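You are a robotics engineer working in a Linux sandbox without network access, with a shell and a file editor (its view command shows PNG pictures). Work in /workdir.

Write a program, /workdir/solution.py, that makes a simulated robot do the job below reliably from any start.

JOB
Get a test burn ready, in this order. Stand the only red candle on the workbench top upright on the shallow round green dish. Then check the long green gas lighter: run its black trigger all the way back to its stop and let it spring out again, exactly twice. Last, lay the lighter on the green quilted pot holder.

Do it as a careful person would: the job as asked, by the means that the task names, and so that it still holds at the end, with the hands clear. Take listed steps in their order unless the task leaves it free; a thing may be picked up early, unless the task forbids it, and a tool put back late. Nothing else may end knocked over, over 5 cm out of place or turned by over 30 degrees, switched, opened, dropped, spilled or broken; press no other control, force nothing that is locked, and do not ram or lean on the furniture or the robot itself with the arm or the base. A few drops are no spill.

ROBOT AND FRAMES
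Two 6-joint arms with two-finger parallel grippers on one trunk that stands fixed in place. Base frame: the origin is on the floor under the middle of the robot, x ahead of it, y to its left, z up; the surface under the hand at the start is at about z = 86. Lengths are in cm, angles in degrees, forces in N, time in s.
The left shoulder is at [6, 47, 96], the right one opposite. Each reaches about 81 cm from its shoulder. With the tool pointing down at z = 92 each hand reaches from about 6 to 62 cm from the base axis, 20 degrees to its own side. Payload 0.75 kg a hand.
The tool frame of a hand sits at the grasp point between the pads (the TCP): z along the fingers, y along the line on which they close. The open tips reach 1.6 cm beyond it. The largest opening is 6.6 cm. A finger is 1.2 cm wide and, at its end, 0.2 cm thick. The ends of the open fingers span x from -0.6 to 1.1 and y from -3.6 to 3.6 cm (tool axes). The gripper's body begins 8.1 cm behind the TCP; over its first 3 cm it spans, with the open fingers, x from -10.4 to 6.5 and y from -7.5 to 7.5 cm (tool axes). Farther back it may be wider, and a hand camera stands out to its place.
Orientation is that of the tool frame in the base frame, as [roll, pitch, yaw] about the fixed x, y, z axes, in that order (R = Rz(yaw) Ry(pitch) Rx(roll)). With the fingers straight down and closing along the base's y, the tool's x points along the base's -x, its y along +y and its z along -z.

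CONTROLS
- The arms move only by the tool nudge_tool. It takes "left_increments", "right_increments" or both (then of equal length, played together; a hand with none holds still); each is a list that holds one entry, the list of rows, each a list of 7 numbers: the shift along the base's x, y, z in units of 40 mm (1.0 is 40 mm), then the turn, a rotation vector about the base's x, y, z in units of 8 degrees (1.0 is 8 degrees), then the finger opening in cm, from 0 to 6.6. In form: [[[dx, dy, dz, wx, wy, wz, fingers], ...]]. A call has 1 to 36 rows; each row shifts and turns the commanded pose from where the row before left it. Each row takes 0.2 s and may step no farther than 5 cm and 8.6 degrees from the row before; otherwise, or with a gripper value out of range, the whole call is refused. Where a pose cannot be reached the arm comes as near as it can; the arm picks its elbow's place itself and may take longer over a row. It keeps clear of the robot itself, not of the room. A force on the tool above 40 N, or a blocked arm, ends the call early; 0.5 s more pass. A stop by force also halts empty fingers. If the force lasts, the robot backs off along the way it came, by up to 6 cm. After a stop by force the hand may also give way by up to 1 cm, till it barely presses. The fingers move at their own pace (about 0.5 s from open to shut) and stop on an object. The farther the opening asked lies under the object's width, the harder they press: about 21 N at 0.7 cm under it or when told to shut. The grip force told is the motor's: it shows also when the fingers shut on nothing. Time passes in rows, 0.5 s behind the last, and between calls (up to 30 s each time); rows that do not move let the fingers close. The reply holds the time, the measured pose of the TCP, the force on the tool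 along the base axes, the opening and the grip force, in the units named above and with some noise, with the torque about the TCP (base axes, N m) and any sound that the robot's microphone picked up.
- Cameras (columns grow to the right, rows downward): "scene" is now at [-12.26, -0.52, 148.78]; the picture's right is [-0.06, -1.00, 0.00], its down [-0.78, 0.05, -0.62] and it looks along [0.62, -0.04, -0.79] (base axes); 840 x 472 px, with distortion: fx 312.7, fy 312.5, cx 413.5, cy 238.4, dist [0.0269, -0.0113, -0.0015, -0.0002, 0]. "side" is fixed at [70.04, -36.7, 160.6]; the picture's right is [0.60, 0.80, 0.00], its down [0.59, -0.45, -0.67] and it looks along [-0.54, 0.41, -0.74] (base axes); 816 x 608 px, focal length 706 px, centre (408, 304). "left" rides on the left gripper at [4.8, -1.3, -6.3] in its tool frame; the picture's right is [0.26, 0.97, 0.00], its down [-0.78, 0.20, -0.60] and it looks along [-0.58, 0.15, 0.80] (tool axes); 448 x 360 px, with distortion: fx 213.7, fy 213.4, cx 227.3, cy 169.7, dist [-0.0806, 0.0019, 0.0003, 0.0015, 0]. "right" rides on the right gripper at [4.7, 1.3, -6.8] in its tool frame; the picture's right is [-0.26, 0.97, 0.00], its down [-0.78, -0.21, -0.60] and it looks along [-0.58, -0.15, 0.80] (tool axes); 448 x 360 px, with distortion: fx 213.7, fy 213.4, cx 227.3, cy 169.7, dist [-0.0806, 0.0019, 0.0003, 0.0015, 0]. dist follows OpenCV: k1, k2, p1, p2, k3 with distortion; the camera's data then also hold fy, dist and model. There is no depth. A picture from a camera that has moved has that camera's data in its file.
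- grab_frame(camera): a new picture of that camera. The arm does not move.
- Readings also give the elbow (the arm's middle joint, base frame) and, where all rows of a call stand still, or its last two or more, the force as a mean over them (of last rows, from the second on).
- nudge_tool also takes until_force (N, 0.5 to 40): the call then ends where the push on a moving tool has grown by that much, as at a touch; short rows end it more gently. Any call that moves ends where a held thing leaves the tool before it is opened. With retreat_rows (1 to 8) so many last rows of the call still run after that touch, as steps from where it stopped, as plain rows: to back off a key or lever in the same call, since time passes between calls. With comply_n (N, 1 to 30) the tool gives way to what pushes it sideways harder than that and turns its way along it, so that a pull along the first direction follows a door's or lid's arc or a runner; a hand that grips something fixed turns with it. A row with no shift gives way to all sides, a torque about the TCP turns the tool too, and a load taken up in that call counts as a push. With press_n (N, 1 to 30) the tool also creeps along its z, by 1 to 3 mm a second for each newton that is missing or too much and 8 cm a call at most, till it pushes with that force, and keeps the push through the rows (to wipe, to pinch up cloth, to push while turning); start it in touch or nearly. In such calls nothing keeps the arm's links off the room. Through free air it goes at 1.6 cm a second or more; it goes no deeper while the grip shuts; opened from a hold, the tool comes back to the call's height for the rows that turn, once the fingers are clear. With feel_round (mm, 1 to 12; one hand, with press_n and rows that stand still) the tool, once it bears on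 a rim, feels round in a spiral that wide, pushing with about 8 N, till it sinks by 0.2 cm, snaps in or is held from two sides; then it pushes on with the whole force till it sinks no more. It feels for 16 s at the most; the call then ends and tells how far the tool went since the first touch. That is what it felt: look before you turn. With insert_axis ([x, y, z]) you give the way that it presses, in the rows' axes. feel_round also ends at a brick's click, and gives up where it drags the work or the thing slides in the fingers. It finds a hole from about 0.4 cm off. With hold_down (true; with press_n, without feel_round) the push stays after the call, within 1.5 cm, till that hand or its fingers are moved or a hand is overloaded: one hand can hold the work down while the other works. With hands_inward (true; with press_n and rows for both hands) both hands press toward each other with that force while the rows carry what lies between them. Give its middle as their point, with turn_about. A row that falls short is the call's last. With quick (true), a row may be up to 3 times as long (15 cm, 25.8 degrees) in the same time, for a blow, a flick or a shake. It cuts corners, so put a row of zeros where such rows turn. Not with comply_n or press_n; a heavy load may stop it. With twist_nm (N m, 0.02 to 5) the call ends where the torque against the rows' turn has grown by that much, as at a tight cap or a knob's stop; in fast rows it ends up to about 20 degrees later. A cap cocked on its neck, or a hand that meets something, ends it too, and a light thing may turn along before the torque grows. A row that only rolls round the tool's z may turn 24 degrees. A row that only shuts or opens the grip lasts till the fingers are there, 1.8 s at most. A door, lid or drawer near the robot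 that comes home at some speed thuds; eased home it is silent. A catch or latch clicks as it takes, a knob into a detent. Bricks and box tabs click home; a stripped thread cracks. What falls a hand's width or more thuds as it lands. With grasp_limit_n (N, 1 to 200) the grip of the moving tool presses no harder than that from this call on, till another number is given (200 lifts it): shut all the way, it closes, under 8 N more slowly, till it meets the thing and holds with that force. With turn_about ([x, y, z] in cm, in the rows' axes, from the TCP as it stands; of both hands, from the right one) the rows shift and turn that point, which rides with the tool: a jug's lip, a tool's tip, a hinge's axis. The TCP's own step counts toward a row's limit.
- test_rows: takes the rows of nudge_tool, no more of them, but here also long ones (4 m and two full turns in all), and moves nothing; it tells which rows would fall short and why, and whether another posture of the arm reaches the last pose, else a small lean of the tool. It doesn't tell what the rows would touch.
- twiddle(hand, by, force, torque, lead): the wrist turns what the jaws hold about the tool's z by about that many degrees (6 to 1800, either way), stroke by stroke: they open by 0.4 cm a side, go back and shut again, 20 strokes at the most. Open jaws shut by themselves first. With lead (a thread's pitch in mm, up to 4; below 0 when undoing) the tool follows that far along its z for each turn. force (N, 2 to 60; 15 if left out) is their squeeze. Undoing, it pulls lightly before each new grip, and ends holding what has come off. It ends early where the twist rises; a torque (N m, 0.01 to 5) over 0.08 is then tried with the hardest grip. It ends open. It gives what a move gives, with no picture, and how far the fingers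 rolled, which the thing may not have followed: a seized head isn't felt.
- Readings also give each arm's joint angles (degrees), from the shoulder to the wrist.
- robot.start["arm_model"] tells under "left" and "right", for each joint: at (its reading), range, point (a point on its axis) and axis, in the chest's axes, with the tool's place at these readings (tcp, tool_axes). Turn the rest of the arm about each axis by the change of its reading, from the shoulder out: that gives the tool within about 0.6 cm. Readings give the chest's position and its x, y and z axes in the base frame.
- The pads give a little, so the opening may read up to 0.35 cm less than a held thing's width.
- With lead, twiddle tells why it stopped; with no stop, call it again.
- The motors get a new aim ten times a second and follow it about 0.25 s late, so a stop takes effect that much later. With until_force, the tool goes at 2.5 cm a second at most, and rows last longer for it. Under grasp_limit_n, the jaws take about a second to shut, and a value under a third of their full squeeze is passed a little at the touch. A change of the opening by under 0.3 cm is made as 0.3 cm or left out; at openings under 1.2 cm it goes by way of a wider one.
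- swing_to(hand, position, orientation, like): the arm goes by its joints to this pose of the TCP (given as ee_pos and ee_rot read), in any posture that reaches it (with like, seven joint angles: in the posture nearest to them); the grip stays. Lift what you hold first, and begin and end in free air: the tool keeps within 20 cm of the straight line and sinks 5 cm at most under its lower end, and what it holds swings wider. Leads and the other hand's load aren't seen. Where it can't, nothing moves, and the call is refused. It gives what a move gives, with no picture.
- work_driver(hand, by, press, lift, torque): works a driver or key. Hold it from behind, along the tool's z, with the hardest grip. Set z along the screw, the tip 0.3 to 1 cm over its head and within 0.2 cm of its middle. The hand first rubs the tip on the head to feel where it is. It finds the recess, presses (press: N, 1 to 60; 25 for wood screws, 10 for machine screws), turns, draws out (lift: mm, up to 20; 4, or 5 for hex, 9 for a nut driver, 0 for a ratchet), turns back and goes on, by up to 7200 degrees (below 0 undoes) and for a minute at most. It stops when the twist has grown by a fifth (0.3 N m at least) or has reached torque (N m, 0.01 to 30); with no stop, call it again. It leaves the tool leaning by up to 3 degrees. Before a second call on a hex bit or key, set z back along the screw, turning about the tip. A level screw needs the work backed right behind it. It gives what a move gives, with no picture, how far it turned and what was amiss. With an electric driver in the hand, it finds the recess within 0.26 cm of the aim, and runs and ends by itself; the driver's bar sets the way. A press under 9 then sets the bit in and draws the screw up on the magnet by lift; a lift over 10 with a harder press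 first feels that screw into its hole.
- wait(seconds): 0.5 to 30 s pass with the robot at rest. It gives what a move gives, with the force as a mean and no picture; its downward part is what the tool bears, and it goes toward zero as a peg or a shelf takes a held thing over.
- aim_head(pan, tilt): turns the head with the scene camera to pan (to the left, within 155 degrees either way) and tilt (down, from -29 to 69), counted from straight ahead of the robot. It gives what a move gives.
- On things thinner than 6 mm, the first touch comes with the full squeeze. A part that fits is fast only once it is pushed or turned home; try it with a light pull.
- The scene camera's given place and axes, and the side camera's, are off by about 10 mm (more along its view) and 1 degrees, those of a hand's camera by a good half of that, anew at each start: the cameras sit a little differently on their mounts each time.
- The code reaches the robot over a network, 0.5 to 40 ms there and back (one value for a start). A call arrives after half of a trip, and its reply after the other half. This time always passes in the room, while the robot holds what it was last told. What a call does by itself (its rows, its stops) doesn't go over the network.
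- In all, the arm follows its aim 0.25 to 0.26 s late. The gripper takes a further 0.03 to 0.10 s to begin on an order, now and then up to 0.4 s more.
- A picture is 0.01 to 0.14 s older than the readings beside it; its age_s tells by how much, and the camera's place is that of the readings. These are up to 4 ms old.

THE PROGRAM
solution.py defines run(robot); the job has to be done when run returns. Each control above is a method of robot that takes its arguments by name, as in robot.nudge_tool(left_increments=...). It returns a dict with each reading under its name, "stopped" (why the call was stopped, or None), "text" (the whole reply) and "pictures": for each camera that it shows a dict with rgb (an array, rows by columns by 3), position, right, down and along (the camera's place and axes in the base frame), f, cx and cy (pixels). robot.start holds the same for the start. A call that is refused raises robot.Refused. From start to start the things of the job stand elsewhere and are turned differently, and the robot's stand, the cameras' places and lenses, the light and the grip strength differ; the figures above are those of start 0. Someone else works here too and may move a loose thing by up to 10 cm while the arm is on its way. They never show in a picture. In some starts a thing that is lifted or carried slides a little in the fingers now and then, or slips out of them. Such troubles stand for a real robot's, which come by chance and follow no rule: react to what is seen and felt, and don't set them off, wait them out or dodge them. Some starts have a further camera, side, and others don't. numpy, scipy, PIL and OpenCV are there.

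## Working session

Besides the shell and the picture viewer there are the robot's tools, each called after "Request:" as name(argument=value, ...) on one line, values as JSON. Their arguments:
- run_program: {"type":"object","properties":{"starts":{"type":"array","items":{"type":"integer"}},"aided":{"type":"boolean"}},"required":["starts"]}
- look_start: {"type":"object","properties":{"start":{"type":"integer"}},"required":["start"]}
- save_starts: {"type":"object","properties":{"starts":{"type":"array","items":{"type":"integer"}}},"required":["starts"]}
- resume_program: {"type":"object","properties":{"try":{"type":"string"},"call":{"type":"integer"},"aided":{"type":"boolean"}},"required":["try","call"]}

Start 0 reads:
t: 0.0
left_ee_pos: [31.64, 16.02, 107.36]
left_ee_rot: [179.3, -0.5, 180.0]
left_ft_force: [-0.2, -0.3, 0.0]
left_moment: [-0.07, -0.04, 0.0]
left_opening: 6.59
left_gripper_force: 0.1
left_joint angles: [50.4, 9.2, 0.0, 75.7, 0.0, 96.0, 50.3]
left_elbow: [12.8, 38.78, 124.69]
right_ee_pos: [26.15, -12.59, 107.42]
right_ee_rot: [-179.4, -0.4, 180.0]
right_ft_force: [0.0, -0.7, -0.7]
right_moment: [-0.01, 0.0, 0.01]
right_opening: 6.59
right_gripper_force: 0.0
right_joint angles: [59.6, 8.4, 0.0, 76.7, 0.1, 95.7, 59.5]
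right_elbow: [11.2, -38.1, 124.79]
chest position: [0.01, 0.01, 96.01]
chest axes: [[1.0, 0.0, 0.0], [0.0, 1.0, 0.0], [0.0, 0.0, 1.0]]
head pan, tilt: [-3.5, 51.8]
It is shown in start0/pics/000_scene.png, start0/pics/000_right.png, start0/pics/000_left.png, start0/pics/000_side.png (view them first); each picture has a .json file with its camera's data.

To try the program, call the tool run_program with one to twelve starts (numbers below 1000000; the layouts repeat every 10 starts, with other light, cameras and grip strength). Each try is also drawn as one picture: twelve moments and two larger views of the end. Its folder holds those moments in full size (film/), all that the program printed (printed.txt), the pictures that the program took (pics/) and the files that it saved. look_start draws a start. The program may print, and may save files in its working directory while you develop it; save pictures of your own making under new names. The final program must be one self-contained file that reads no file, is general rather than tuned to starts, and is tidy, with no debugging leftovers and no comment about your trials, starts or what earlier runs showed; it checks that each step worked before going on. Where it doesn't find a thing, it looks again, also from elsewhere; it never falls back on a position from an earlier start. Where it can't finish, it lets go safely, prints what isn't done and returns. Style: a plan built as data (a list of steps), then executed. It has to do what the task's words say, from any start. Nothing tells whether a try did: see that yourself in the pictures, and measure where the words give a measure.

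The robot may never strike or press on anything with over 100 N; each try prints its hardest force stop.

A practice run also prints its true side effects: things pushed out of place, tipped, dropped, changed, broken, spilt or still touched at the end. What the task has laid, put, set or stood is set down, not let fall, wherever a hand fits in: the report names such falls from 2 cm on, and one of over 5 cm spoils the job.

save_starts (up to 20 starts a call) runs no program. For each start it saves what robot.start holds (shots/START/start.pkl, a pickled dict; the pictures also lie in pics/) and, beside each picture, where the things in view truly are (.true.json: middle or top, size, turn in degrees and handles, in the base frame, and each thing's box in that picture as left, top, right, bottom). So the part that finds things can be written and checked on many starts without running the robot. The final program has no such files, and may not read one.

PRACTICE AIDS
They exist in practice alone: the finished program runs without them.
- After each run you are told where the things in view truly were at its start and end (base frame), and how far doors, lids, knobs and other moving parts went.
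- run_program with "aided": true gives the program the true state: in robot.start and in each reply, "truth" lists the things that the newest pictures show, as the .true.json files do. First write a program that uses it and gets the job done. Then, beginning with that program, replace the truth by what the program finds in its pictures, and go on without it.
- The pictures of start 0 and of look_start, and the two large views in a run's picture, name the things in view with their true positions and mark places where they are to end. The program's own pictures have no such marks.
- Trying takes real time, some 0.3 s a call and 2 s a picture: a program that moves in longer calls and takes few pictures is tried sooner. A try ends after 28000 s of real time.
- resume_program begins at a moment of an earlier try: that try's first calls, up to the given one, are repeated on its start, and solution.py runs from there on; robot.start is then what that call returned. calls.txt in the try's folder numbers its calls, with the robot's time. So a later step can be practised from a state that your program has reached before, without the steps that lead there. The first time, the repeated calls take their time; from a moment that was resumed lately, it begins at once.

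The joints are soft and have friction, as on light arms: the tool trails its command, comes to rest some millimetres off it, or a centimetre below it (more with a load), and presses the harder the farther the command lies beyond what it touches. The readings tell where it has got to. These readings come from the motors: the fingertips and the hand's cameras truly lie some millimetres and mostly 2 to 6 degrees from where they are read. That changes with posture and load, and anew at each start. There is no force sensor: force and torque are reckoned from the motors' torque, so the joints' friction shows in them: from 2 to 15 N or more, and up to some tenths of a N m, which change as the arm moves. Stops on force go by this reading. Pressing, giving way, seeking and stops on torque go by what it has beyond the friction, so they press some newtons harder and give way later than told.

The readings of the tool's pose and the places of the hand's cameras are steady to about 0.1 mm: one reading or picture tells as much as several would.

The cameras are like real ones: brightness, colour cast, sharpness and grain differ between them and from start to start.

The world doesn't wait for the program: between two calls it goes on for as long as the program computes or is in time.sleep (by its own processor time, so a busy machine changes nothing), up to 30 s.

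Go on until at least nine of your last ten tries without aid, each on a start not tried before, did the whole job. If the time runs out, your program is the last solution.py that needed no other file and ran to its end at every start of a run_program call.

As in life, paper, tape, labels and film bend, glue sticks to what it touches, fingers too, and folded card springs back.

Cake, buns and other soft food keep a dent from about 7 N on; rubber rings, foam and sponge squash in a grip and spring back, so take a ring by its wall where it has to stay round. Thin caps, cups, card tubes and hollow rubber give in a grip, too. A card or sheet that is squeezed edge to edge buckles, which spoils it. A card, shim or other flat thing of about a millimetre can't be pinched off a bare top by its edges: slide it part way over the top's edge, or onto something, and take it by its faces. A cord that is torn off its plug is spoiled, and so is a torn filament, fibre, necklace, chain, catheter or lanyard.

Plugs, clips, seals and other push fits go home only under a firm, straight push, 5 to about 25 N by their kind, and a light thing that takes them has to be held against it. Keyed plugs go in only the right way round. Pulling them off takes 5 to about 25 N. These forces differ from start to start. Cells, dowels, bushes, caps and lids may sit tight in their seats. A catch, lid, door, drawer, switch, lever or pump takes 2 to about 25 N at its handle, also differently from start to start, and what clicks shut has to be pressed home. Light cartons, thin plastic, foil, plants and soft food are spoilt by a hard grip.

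```bash
cd /workdir; ls -laR . | head -50; cat start0/pics/*.json; nproc; free -g; python3 -c "import cv2, scipy, numpy; print(cv2.__version__, scipy.__version__, numpy.__version__)"; pip list 2>/dev/null
```

```text
.:
total 16
drwxr-xr-x  4 agent agent 4096 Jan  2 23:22 .
drwxr-xr-x 22 root  root  4096 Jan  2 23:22 ..
drwxr-xr-x  2 agent agent 4096 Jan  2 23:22 pics
drwxr-xr-x  3 agent agent 4096 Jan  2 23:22 start0

./pics:
total 8
drwxr-xr-x 2 agent agent 4096 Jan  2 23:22 .
drwxr-xr-x 4 agent agent 4096 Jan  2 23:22 ..

./start0:
total 12
drwxr-xr-x 3 agent agent 4096 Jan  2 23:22 .
drwxr-xr-x 4 agent agent 4096 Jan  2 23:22 ..
drwxr-xr-x 2 agent agent 4096 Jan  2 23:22 pics

./start0/pics:
total 1792
drwxr-xr-x 2 agent agent   4096 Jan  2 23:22 .
drwxr-xr-x 3 agent agent   4096 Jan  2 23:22 ..
-rw-r--r-- 1 agent agent    272 Jan  1  1970 000_left.json
-rw-r--r-- 1 agent agent 225993 Jan  1  1970 000_left.png
-rw-r--r-- 1 agent agent    276 Jan  1  1970 000_right.json
-rw-r--r-- 1 agent agent 254213 Jan  1  1970 000_right.png
-rw-r--r-- 1 agent agent    278 Jan  1  1970 000_scene.json
-rw-r--r-- 1 agent agent 600924 Jan  1  1970 000_scene.png
-rw-r--r-- 1 agent agent    193 Jan  1  1970 000_side.json
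-rw-r--r-- 1 agent agent 719494 Jan  1  1970 000_side.png
{"position": [26.75, 14.57, 113.72], "right": [-0.2547, 0.9669, 0.0142], "down": [0.7808, 0.1969, 0.593], "along": [0.5706, 0.162, -0.8052], "f": 213.7, "cx": 227.3, "cy": 169.7, "fy": 213.4, "dist": [-0.0806, 0.0019, 0.0003, 0.0015, 0], "model": "radial", "age_s": 0.111}{"position": [21.48, -11.33, 114.29], "right": [0.2559, 0.9666, -0.0118], "down": [0.7795, -0.199, 0.5939], "along": [0.5718, -0.1611, -0.8044], "f": 213.7, "cx": 227.3, "cy": 169.7, "fy": 213.4, "dist": [-0.0806, 0.0019, 0.0003, 0.0015, 0], "model": "radial", "age_s": 0.105}{"position": [-12.26, -0.52, 148.78], "right": [-0.0611, -0.9981, 0.0], "down": [-0.7848, 0.0481, -0.6179], "along": [0.6168, -0.0378, -0.7862], "f": 312.7, "cx": 413.5, "cy": 238.4, "fy": 312.5, "dist": [0.0269, -0.0113, -0.0015, -0.0002, 0], "model": "radial", "age_s": 0.086}{"position": [70.04, -36.7, 160.6], "right": [0.6045, 0.7966, 0.0], "down": [0.588, -0.4462, -0.6747], "along": [-0.5375, 0.4078, -0.7381], "f": 706.3, "cx": 408.0, "cy": 304.0, "age_s": 0.111}2
               total        used        free      shared  buff/cache   available
Mem:               3           0           3           0           0           3
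Swap:              0           0           0
4.12.0 1.16.1 2.3.5
```

View /workdir/start0/pics/000_scene.png

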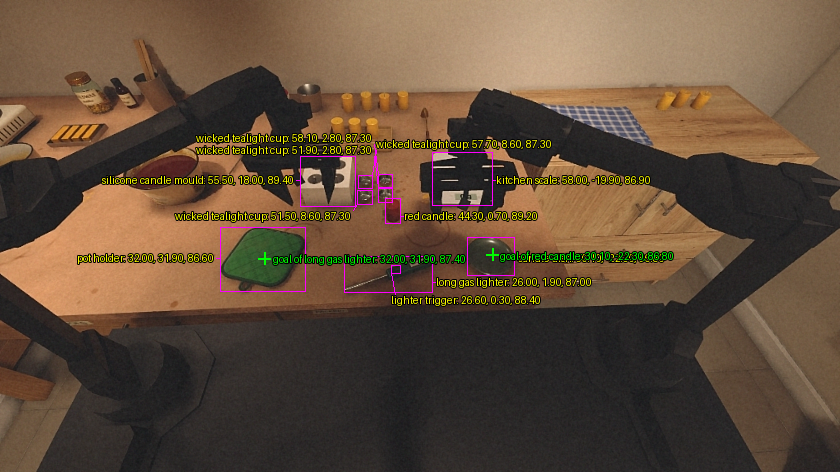

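View /workdir/start0/pics/000_right.png

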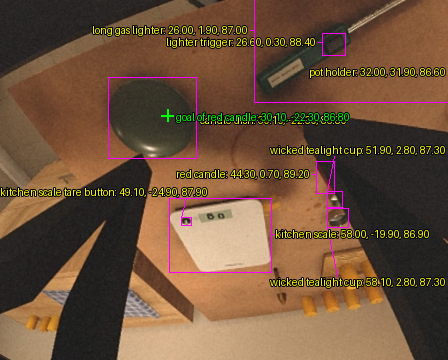

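View /workdir/start0/pics/000_left.png

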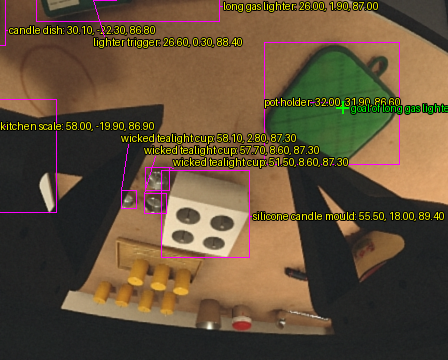

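View /workdir/start0/pics/000_side.png

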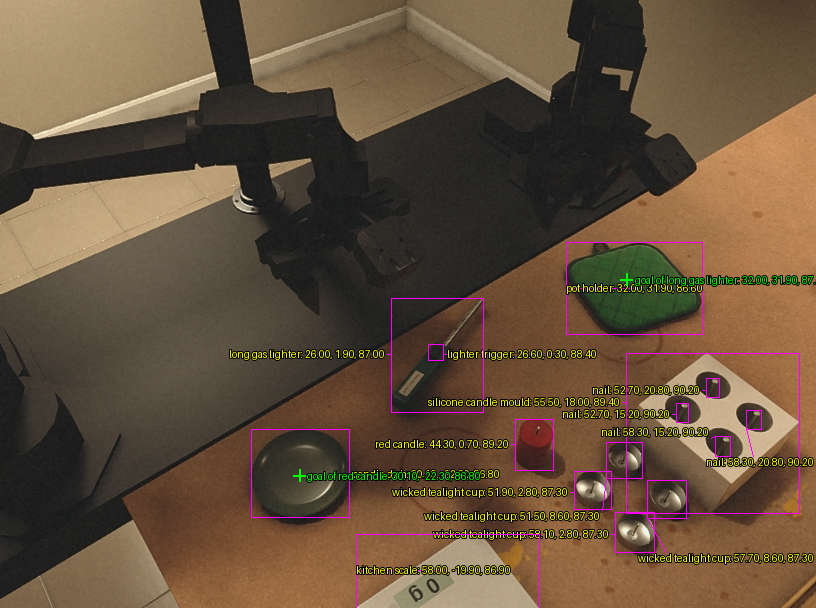

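Request:
save_starts(starts=[0,1,2,3,4,5,6,7,8,9,10,11,12,13,14,15,16,17,18,19])

```text
shots/0: start.pkl, pics/000_scene.true.json, pics/000_right.true.json, pics/000_left.true.json, pics/000_side.true.json
shots/1: start.pkl, pics/000_scene.true.json, pics/000_right.true.json, pics/000_left.true.json, pics/000_side.true.json
shots/2: start.pkl, pics/000_scene.true.json, pics/000_right.true.json, pics/000_left.true.json, pics/000_side.true.json
shots/3: start.pkl, pics/000_scene.true.json, pics/000_right.true.json, pics/000_left.true.json, pics/000_side.true.json
shots/4: start.pkl, pics/000_scene.true.json, pics/000_right.true.json, pics/000_left.true.json, pics/000_side.true.json
shots/5: start.pkl, pics/000_scene.true.json, pics/000_right.true.json, pics/000_left.true.json, pics/000_side.true.json
shots/6: start.pkl, pics/000_scene.true.json, pics/000_right.true.json, pics/000_left.true.json, pics/000_side.true.json
shots/7: start.pkl, pics/000_scene.true.json, pics/000_right.true.json, pics/000_left.true.json, pics/000_side.true.json
shots/8: start.pkl, pics/000_scene.true.json, pics/000_right.true.json, pics/000_left.true.json, pics/000_side.true.json
shots/9: start.pkl, pics/000_scene.true.json, pics/000_right.true.json, pics/000_left.true.json, pics/000_side.true.json
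shots/10: start.pkl, pics/000_scene.true.json, pics/000_right.true.json, pics/000_left.true.json, pics/000_side.true.json
shots/11: start.pkl, pics/000_scene.true.json, pics/000_right.true.json, pics/000_left.true.json, pics/000_side.true.json
shots/12: start.pkl, pics/000_scene.true.json, pics/000_right.true.json, pics/000_left.true.json, pics/000_side.true.json
shots/13: start.pkl, pics/000_scene.true.json, pics/000_right.true.json, pics/000_left.true.json, pics/000_side.true.json
shots/14: start.pkl, pics/000_scene.true.json, pics/000_right.true.json, pics/000_left.true.json, pics/000_side.true.json
shots/15: start.pkl, pics/000_scene.true.json, pics/000_right.true.json, pics/000_left.true.json, pics/000_side.true.json
shots/16: start.pkl, pics/000_scene.true.json, pics/000_right.true.json, pics/000_left.true.json, pics/000_side.true.json
shots/17: start.pkl, pics/000_scene.true.json, pics/000_right.true.json, pics/000_left.true.json, pics/000_side.true.json
shots/18: start.pkl, pics/000_scene.true.json, pics/000_right.true.json, pics/000_left.true.json, pics/000_side.true.json
shots/19: start.pkl, pics/000_scene.true.json, pics/000_right.true.json, pics/000_left.true.json, pics/000_side.true.json
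```

```bash
cd /workdir; ls shots/0 shots/0/pics; cat shots/0/pics/000_scene.true.json; echo; python3 -c "
import pickle
s=pickle.load(open('shots/0/start.pkl','rb'))
for k,v in s.items():
    if k=='pictures':
        for c,p in v.items(): print(c,{a:(b if a!='rgb' else b.shape) for a,b in p.items()})
    else: print(k,repr(v))
"
```

```text
shots/0:
pics
start.pkl

shots/0/pics:
000_left.json
000_left.png
000_left.true.json
000_right.json
000_right.png
000_right.true.json
000_scene.json
000_scene.png
000_scene.true.json
000_side.json
000_side.png
000_side.true.json
{"time_s": 0.0, "things": [{"name": "red candle", "centre": [44.3, 0.7, 89.2], "size": [3.8, 3.8, 6.4], "yaw": 28.0, "tilt": 0, "foot_top_z": [86.0, 92.4], "box": [385, 198, 400, 223]}, {"name": "candle dish", "centre": [30.1, -22.3, 86.8], "size": [11.2, 10.9, 1.5], "yaw": -101.0, "tilt": 0, "foot_top_z": [86.0, 87.5], "box": [467, 237, 514, 275]}, {"name": "lighter trigger", "centre": [26.6, 0.3, 88.4], "handles": [[26.6, 0.3, 88.8]], "moves": "slides", "axis": [0.0, 0.0, -1.0], "now": -0.0, "shut_open": [0.0, 0.5], "box": [391, 265, 400, 273]}, {"name": "long gas lighter", "centre": [26.0, 1.9, 87.0], "size": [2.6, 21.0, 2.0], "yaw": 19.0, "tilt": 0, "foot_top_z": [86.0, 88.0], "box": [344, 256, 432, 292]}, {"name": "pot holder", "centre": [32.0, 31.9, 86.6], "size": [15.2, 16.6, 1.2], "yaw": 73.0, "tilt": 0, "foot_top_z": [86.0, 87.2], "box": [220, 227, 305, 291]}, {"name": "nail", "centre": [52.7, 15.2, 90.2], "size": [0.7, 0.7, 7.0], "yaw": -90.0, "tilt": 0, "foot_top_z": [86.7, 93.7]}, {"name": "nail", "centre": [52.7, 20.8, 90.2], "size": [0.7, 0.7, 7.0], "yaw": -90.0, "tilt": 0, "foot_top_z": [86.7, 93.7]}, {"name": "wicked tealight cup", "centre": [51.5, 8.6, 87.3], "size": [3.9, 3.9, 2.6], "yaw":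 -90.0, "tilt": 0, "foot_top_z": [86.0, 88.6], "box": [357, 190, 372, 204]}, {"name": "silicone candle mould", "centre": [55.5, 18.0, 89.4], "size": [12.5, 12.5, 6.8], "yaw": -90.0, "tilt": 0, "foot_top_z": [86.0, 92.8], "box": [300, 156, 355, 206]}, {"name": "nail", "centre": [58.3, 15.2, 90.2], "size": [0.7, 0.7, 7.0], "yaw": -90.0, "tilt": 0, "foot_top_z": [86.7, 93.7]}, {"name": "wicked tealight cup", "centre": [51.9, 2.8, 87.3], "size": [3.9, 3.9, 2.6], "yaw": -90.0, "tilt": 0, "foot_top_z": [86.0, 88.6], "box": [378, 188, 392, 202]}, {"name": "nail", "centre": [58.3, 20.8, 90.2], "size": [0.7, 0.7, 7.0], "yaw": -90.0, "tilt": 0, "foot_top_z": [86.7, 93.7]}, {"name": "kitchen scale tare button", "centre": [49.1, -24.9, 87.9], "handles": [[49.1, -24.9, 88.1]], "moves": "slides", "axis": [0.0, 0.0, -1.0], "now": -0.0, "shut_open": [0.0, 0.2]}, {"name": "wicked tealight cup", "centre": [57.7, 8.6, 87.3], "size": [3.9, 3.9, 2.6], "yaw": -90.0, "tilt": 0, "foot_top_z": [86.0, 88.6], "box": [358, 175, 372, 188]}, {"name": "wicked tealight cup", "centre": [58.1, 2.8, 87.3], "size": [3.9, 3.9, 2.6], "yaw": -90.0, "tilt": 0, "foot_top_z": [86.0, 88.6], "box": [378, 174, 392, 187]}, {"name": "kitchen scale", "centre": [58.0, -19.9, 86.9], "size": [17.0, 22.0, 1.8], "yaw": -93.0, "tilt": 0, "foot_top_z": [86.0, 87.8], "box": [432, 152, 492, 205]}]}
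stopped None
text 't: 0.0\nleft_ee_pos: [31.64, 16.02, 107.36]\nleft_ee_rot: [179.3, -0.5, 180.0]\nleft_ft_force: [-0.2, -0.3, 0.0]\nleft_moment: [-0.07, -0.04, 0.0]\nleft_opening: 6.59\nleft_gripper_force: 0.1\nleft_joint angles: [50.4, 9.2, 0.0, 75.7, 0.0, 96.0, 50.3]\nleft_elbow: [12.8, 38.78, 124.69]\nright_ee_pos: [26.15, -12.59, 107.42]\nright_ee_rot: [-179.4, -0.4, 180.0]\nright_ft_force: [0.0, -0.7, -0.7]\nright_moment: [-0.01, 0.0, 0.01]\nright_opening: 6.59\nright_gripper_force: 0.0\nright_joint angles: [59.6, 8.4, 0.0, 76.7, 0.1, 95.7, 59.5]\nright_elbow: [11.2, -38.1, 124.79]\nchest position: [0.01, 0.01, 96.01]\nchest axes: [[1.0, 0.0, 0.0], [0.0, 1.0, 0.0], [0.0, 0.0, 1.0]]\nhead pan, tilt: [-3.5, 51.8]'
t 0.0
left_ee_pos [31.64, 16.02, 107.36]
left_ee_rot [179.3, -0.5, 180.0]
left_ft_force [-0.2, -0.3, 0.0]
left_moment [-0.07, -0.04, 0.0]
left_opening 6.59
left_gripper_force 0.1
left_joint angles [50.4, 9.2, 0.0, 75.7, 0.0, 96.0, 50.3]
left_elbow [12.8, 38.78, 124.69]
right_ee_pos [26.15, -12.59, 107.42]
right_ee_rot [-179.4, -0.4, 180.0]
right_ft_force [0.0, -0.7, -0.7]
right_moment [-0.01, 0.0, 0.01]
right_opening 6.59
right_gripper_force 0.0
right_joint angles [59.6, 8.4, 0.0, 76.7, 0.1, 95.7, 59.5]
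right_elbow [11.2, -38.1, 124.79]
chest position [0.01, 0.01, 96.01]
chest axes [[1.0, 0.0, 0.0], [0.0, 1.0, 0.0], [0.0, 0.0, 1.0]]
head pan, tilt [-3.5, 51.8]
scene {'position': array([-12.26,  -0.52, 148.78]), 'right': array([-0.0611, -0.9981,  0.    ]), 'down': array([-0.7848,  0.0481, -0.6179]), 'along': array([ 0.6168, -0.0378, -0.7862]), 'f': 312.7, 'cx': 413.5, 'cy': 238.4, 'fy': 312.5, 'dist': array([ 0.0269, -0.0113, -0.0015, -0.0002,  0.    ]), 'model': 'radial', 'age_s': 0.086, 'rgb': (472, 840, 3)}
right {'position': array([ 21.48, -11.33, 114.29]), 'right': array([ 0.2559,  0.9666, -0.0118]), 'down': array([ 0.7795, -0.199 ,  0.5939]), 'along': array([ 0.5718, -0.1611, -0.8044]), 'f': 213.7, 'cx': 227.3, 'cy': 169.7, 'fy': 213.4, 'dist': array([-0.0806,  0.0019,  0.0003,  0.0015,  0.    ]), 'model': 'radial', 'age_s': 0.105, 'rgb': (360, 448, 3)}
left {'position': array([ 26.75,  14.57, 113.72]), 'right': array([-0.2547,  0.9669,  0.0142]), 'down': array([0.7808, 0.1969, 0.593 ]), 'along': array([ 0.5706,  0.162 , -0.8052]), 'f': 213.7, 'cx': 227.3, 'cy': 169.7, 'fy': 213.4, 'dist': array([-0.0806,  0.0019,  0.0003,  0.0015,  0.    ]), 'model': 'radial', 'age_s': 0.111, 'rgb': (360, 448, 3)}
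side {'position': array([ 70.04, -36.7 , 160.6 ]), 'right': array([0.6045, 0.7966, 0.    ]), 'down': array([ 0.588 , -0.4462, -0.6747]), 'along': array([-0.5375,  0.4078, -0.7381]), 'f': 706.3, 'cx': 408.0, 'cy': 304.0, 'age_s': 0.111, 'rgb': (608, 816, 3)}
arm_model {'left': {'at': [50.41, 9.15, 0.0, 75.74, -0.03, 96.02, 50.34], 'range': [[-175.0, 175.0], [-104.0, 70.0], [0.0, 0.0], [2.0, 178.0], [-175.0, 175.0], [-105.0, 126.0], [-175.0, 175.0]], 'point': [[6.0, 47.0, -4.81], [6.0, 47.0, 0.0], [6.0, 47.0, 0.0], [12.79, 38.79, 28.67], [25.48, 23.44, 30.45], [31.83, 15.76, 31.34], [31.73, 15.9, 20.87]], 'axis': [[0.0, 0.0, -1.0], [0.7707, 0.6372, 0.0], [0.0, 0.0, 0.0], [0.7707, 0.6372, 0.0], [-0.6347, 0.7676, -0.089], [0.7706, 0.6373, 0.0006], [0.0097, -0.0126, 0.9999]], 'slides': [False, False, False, False, False, False, False], 'tcp': [31.64, 16.02, 11.37], 'tool_axes': [[-1.0, 0.0003, 0.0089], [0.0004, 0.9999, 0.0126], [-0.0089, 0.0126, -0.9999]]}, 'right': {'at': [59.61, 8.39, 0.0, 76.66, 0.06, 95.69, 59.54], 'range': [[-175.0, 175.0], [-104.0, 70.0], [0.0, 0.0], [2.0, 178.0], [-175.0, 175.0], [-105.0, 126.0], [-175.0, 175.0]], 'point': [[6.0, -47.0, -4.8], [6.0, -47.0, 0.0], [6.0, -47.0, 0.0], [11.2, -38.14, 28.81], [21.28, -20.95, 30.53], [26.32, -12.36, 31.4], [26.24, -12.47, 20.92]], 'axis': [[0.0, 0.0, 1.0], [-0.8626, 0.5059, 0.0], [0.0, 0.0, 0.0], [-0.8626, 0.5059, 0.0], [0.504, 0.8594, 0.0863], [-0.8626, 0.5058, 0.0011], [-0.0075, -0.0106, -0.9999]], 'slides': [False, False, False, False, False, False, False], 'tcp': [26.17, -12.57, 11.42], 'tool_axes': [[-1.0, -0.0004, 0.0067], [-0.0005, 0.9999, -0.0106], [-0.0067, -0.0106, -0.9999]]}}
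```

```bash
cd /workdir; mkdir -p v; python3 -c "
import pickle, numpy as np, cv2
for cam in ['scene','side']:
  for part in range(2):
    ims=[]
    for i in range(part*6,part*6+6):
        s=pickle.load(open(f'shots/{i}/start.pkl','rb'))
        im=s['pictures'][cam]['rgb'][:,:,::-1].copy()
        cv2.putText(im,str(i),(10,30),0,1,(255,255,255),2)
        ims.append(im)
    cv2.imwrite(f'v/{cam}{part}.png',np.vstack([np.hstack(ims[j:j+2]) for j in range(0,6,2)]))
"
```

```text
(no output)
```

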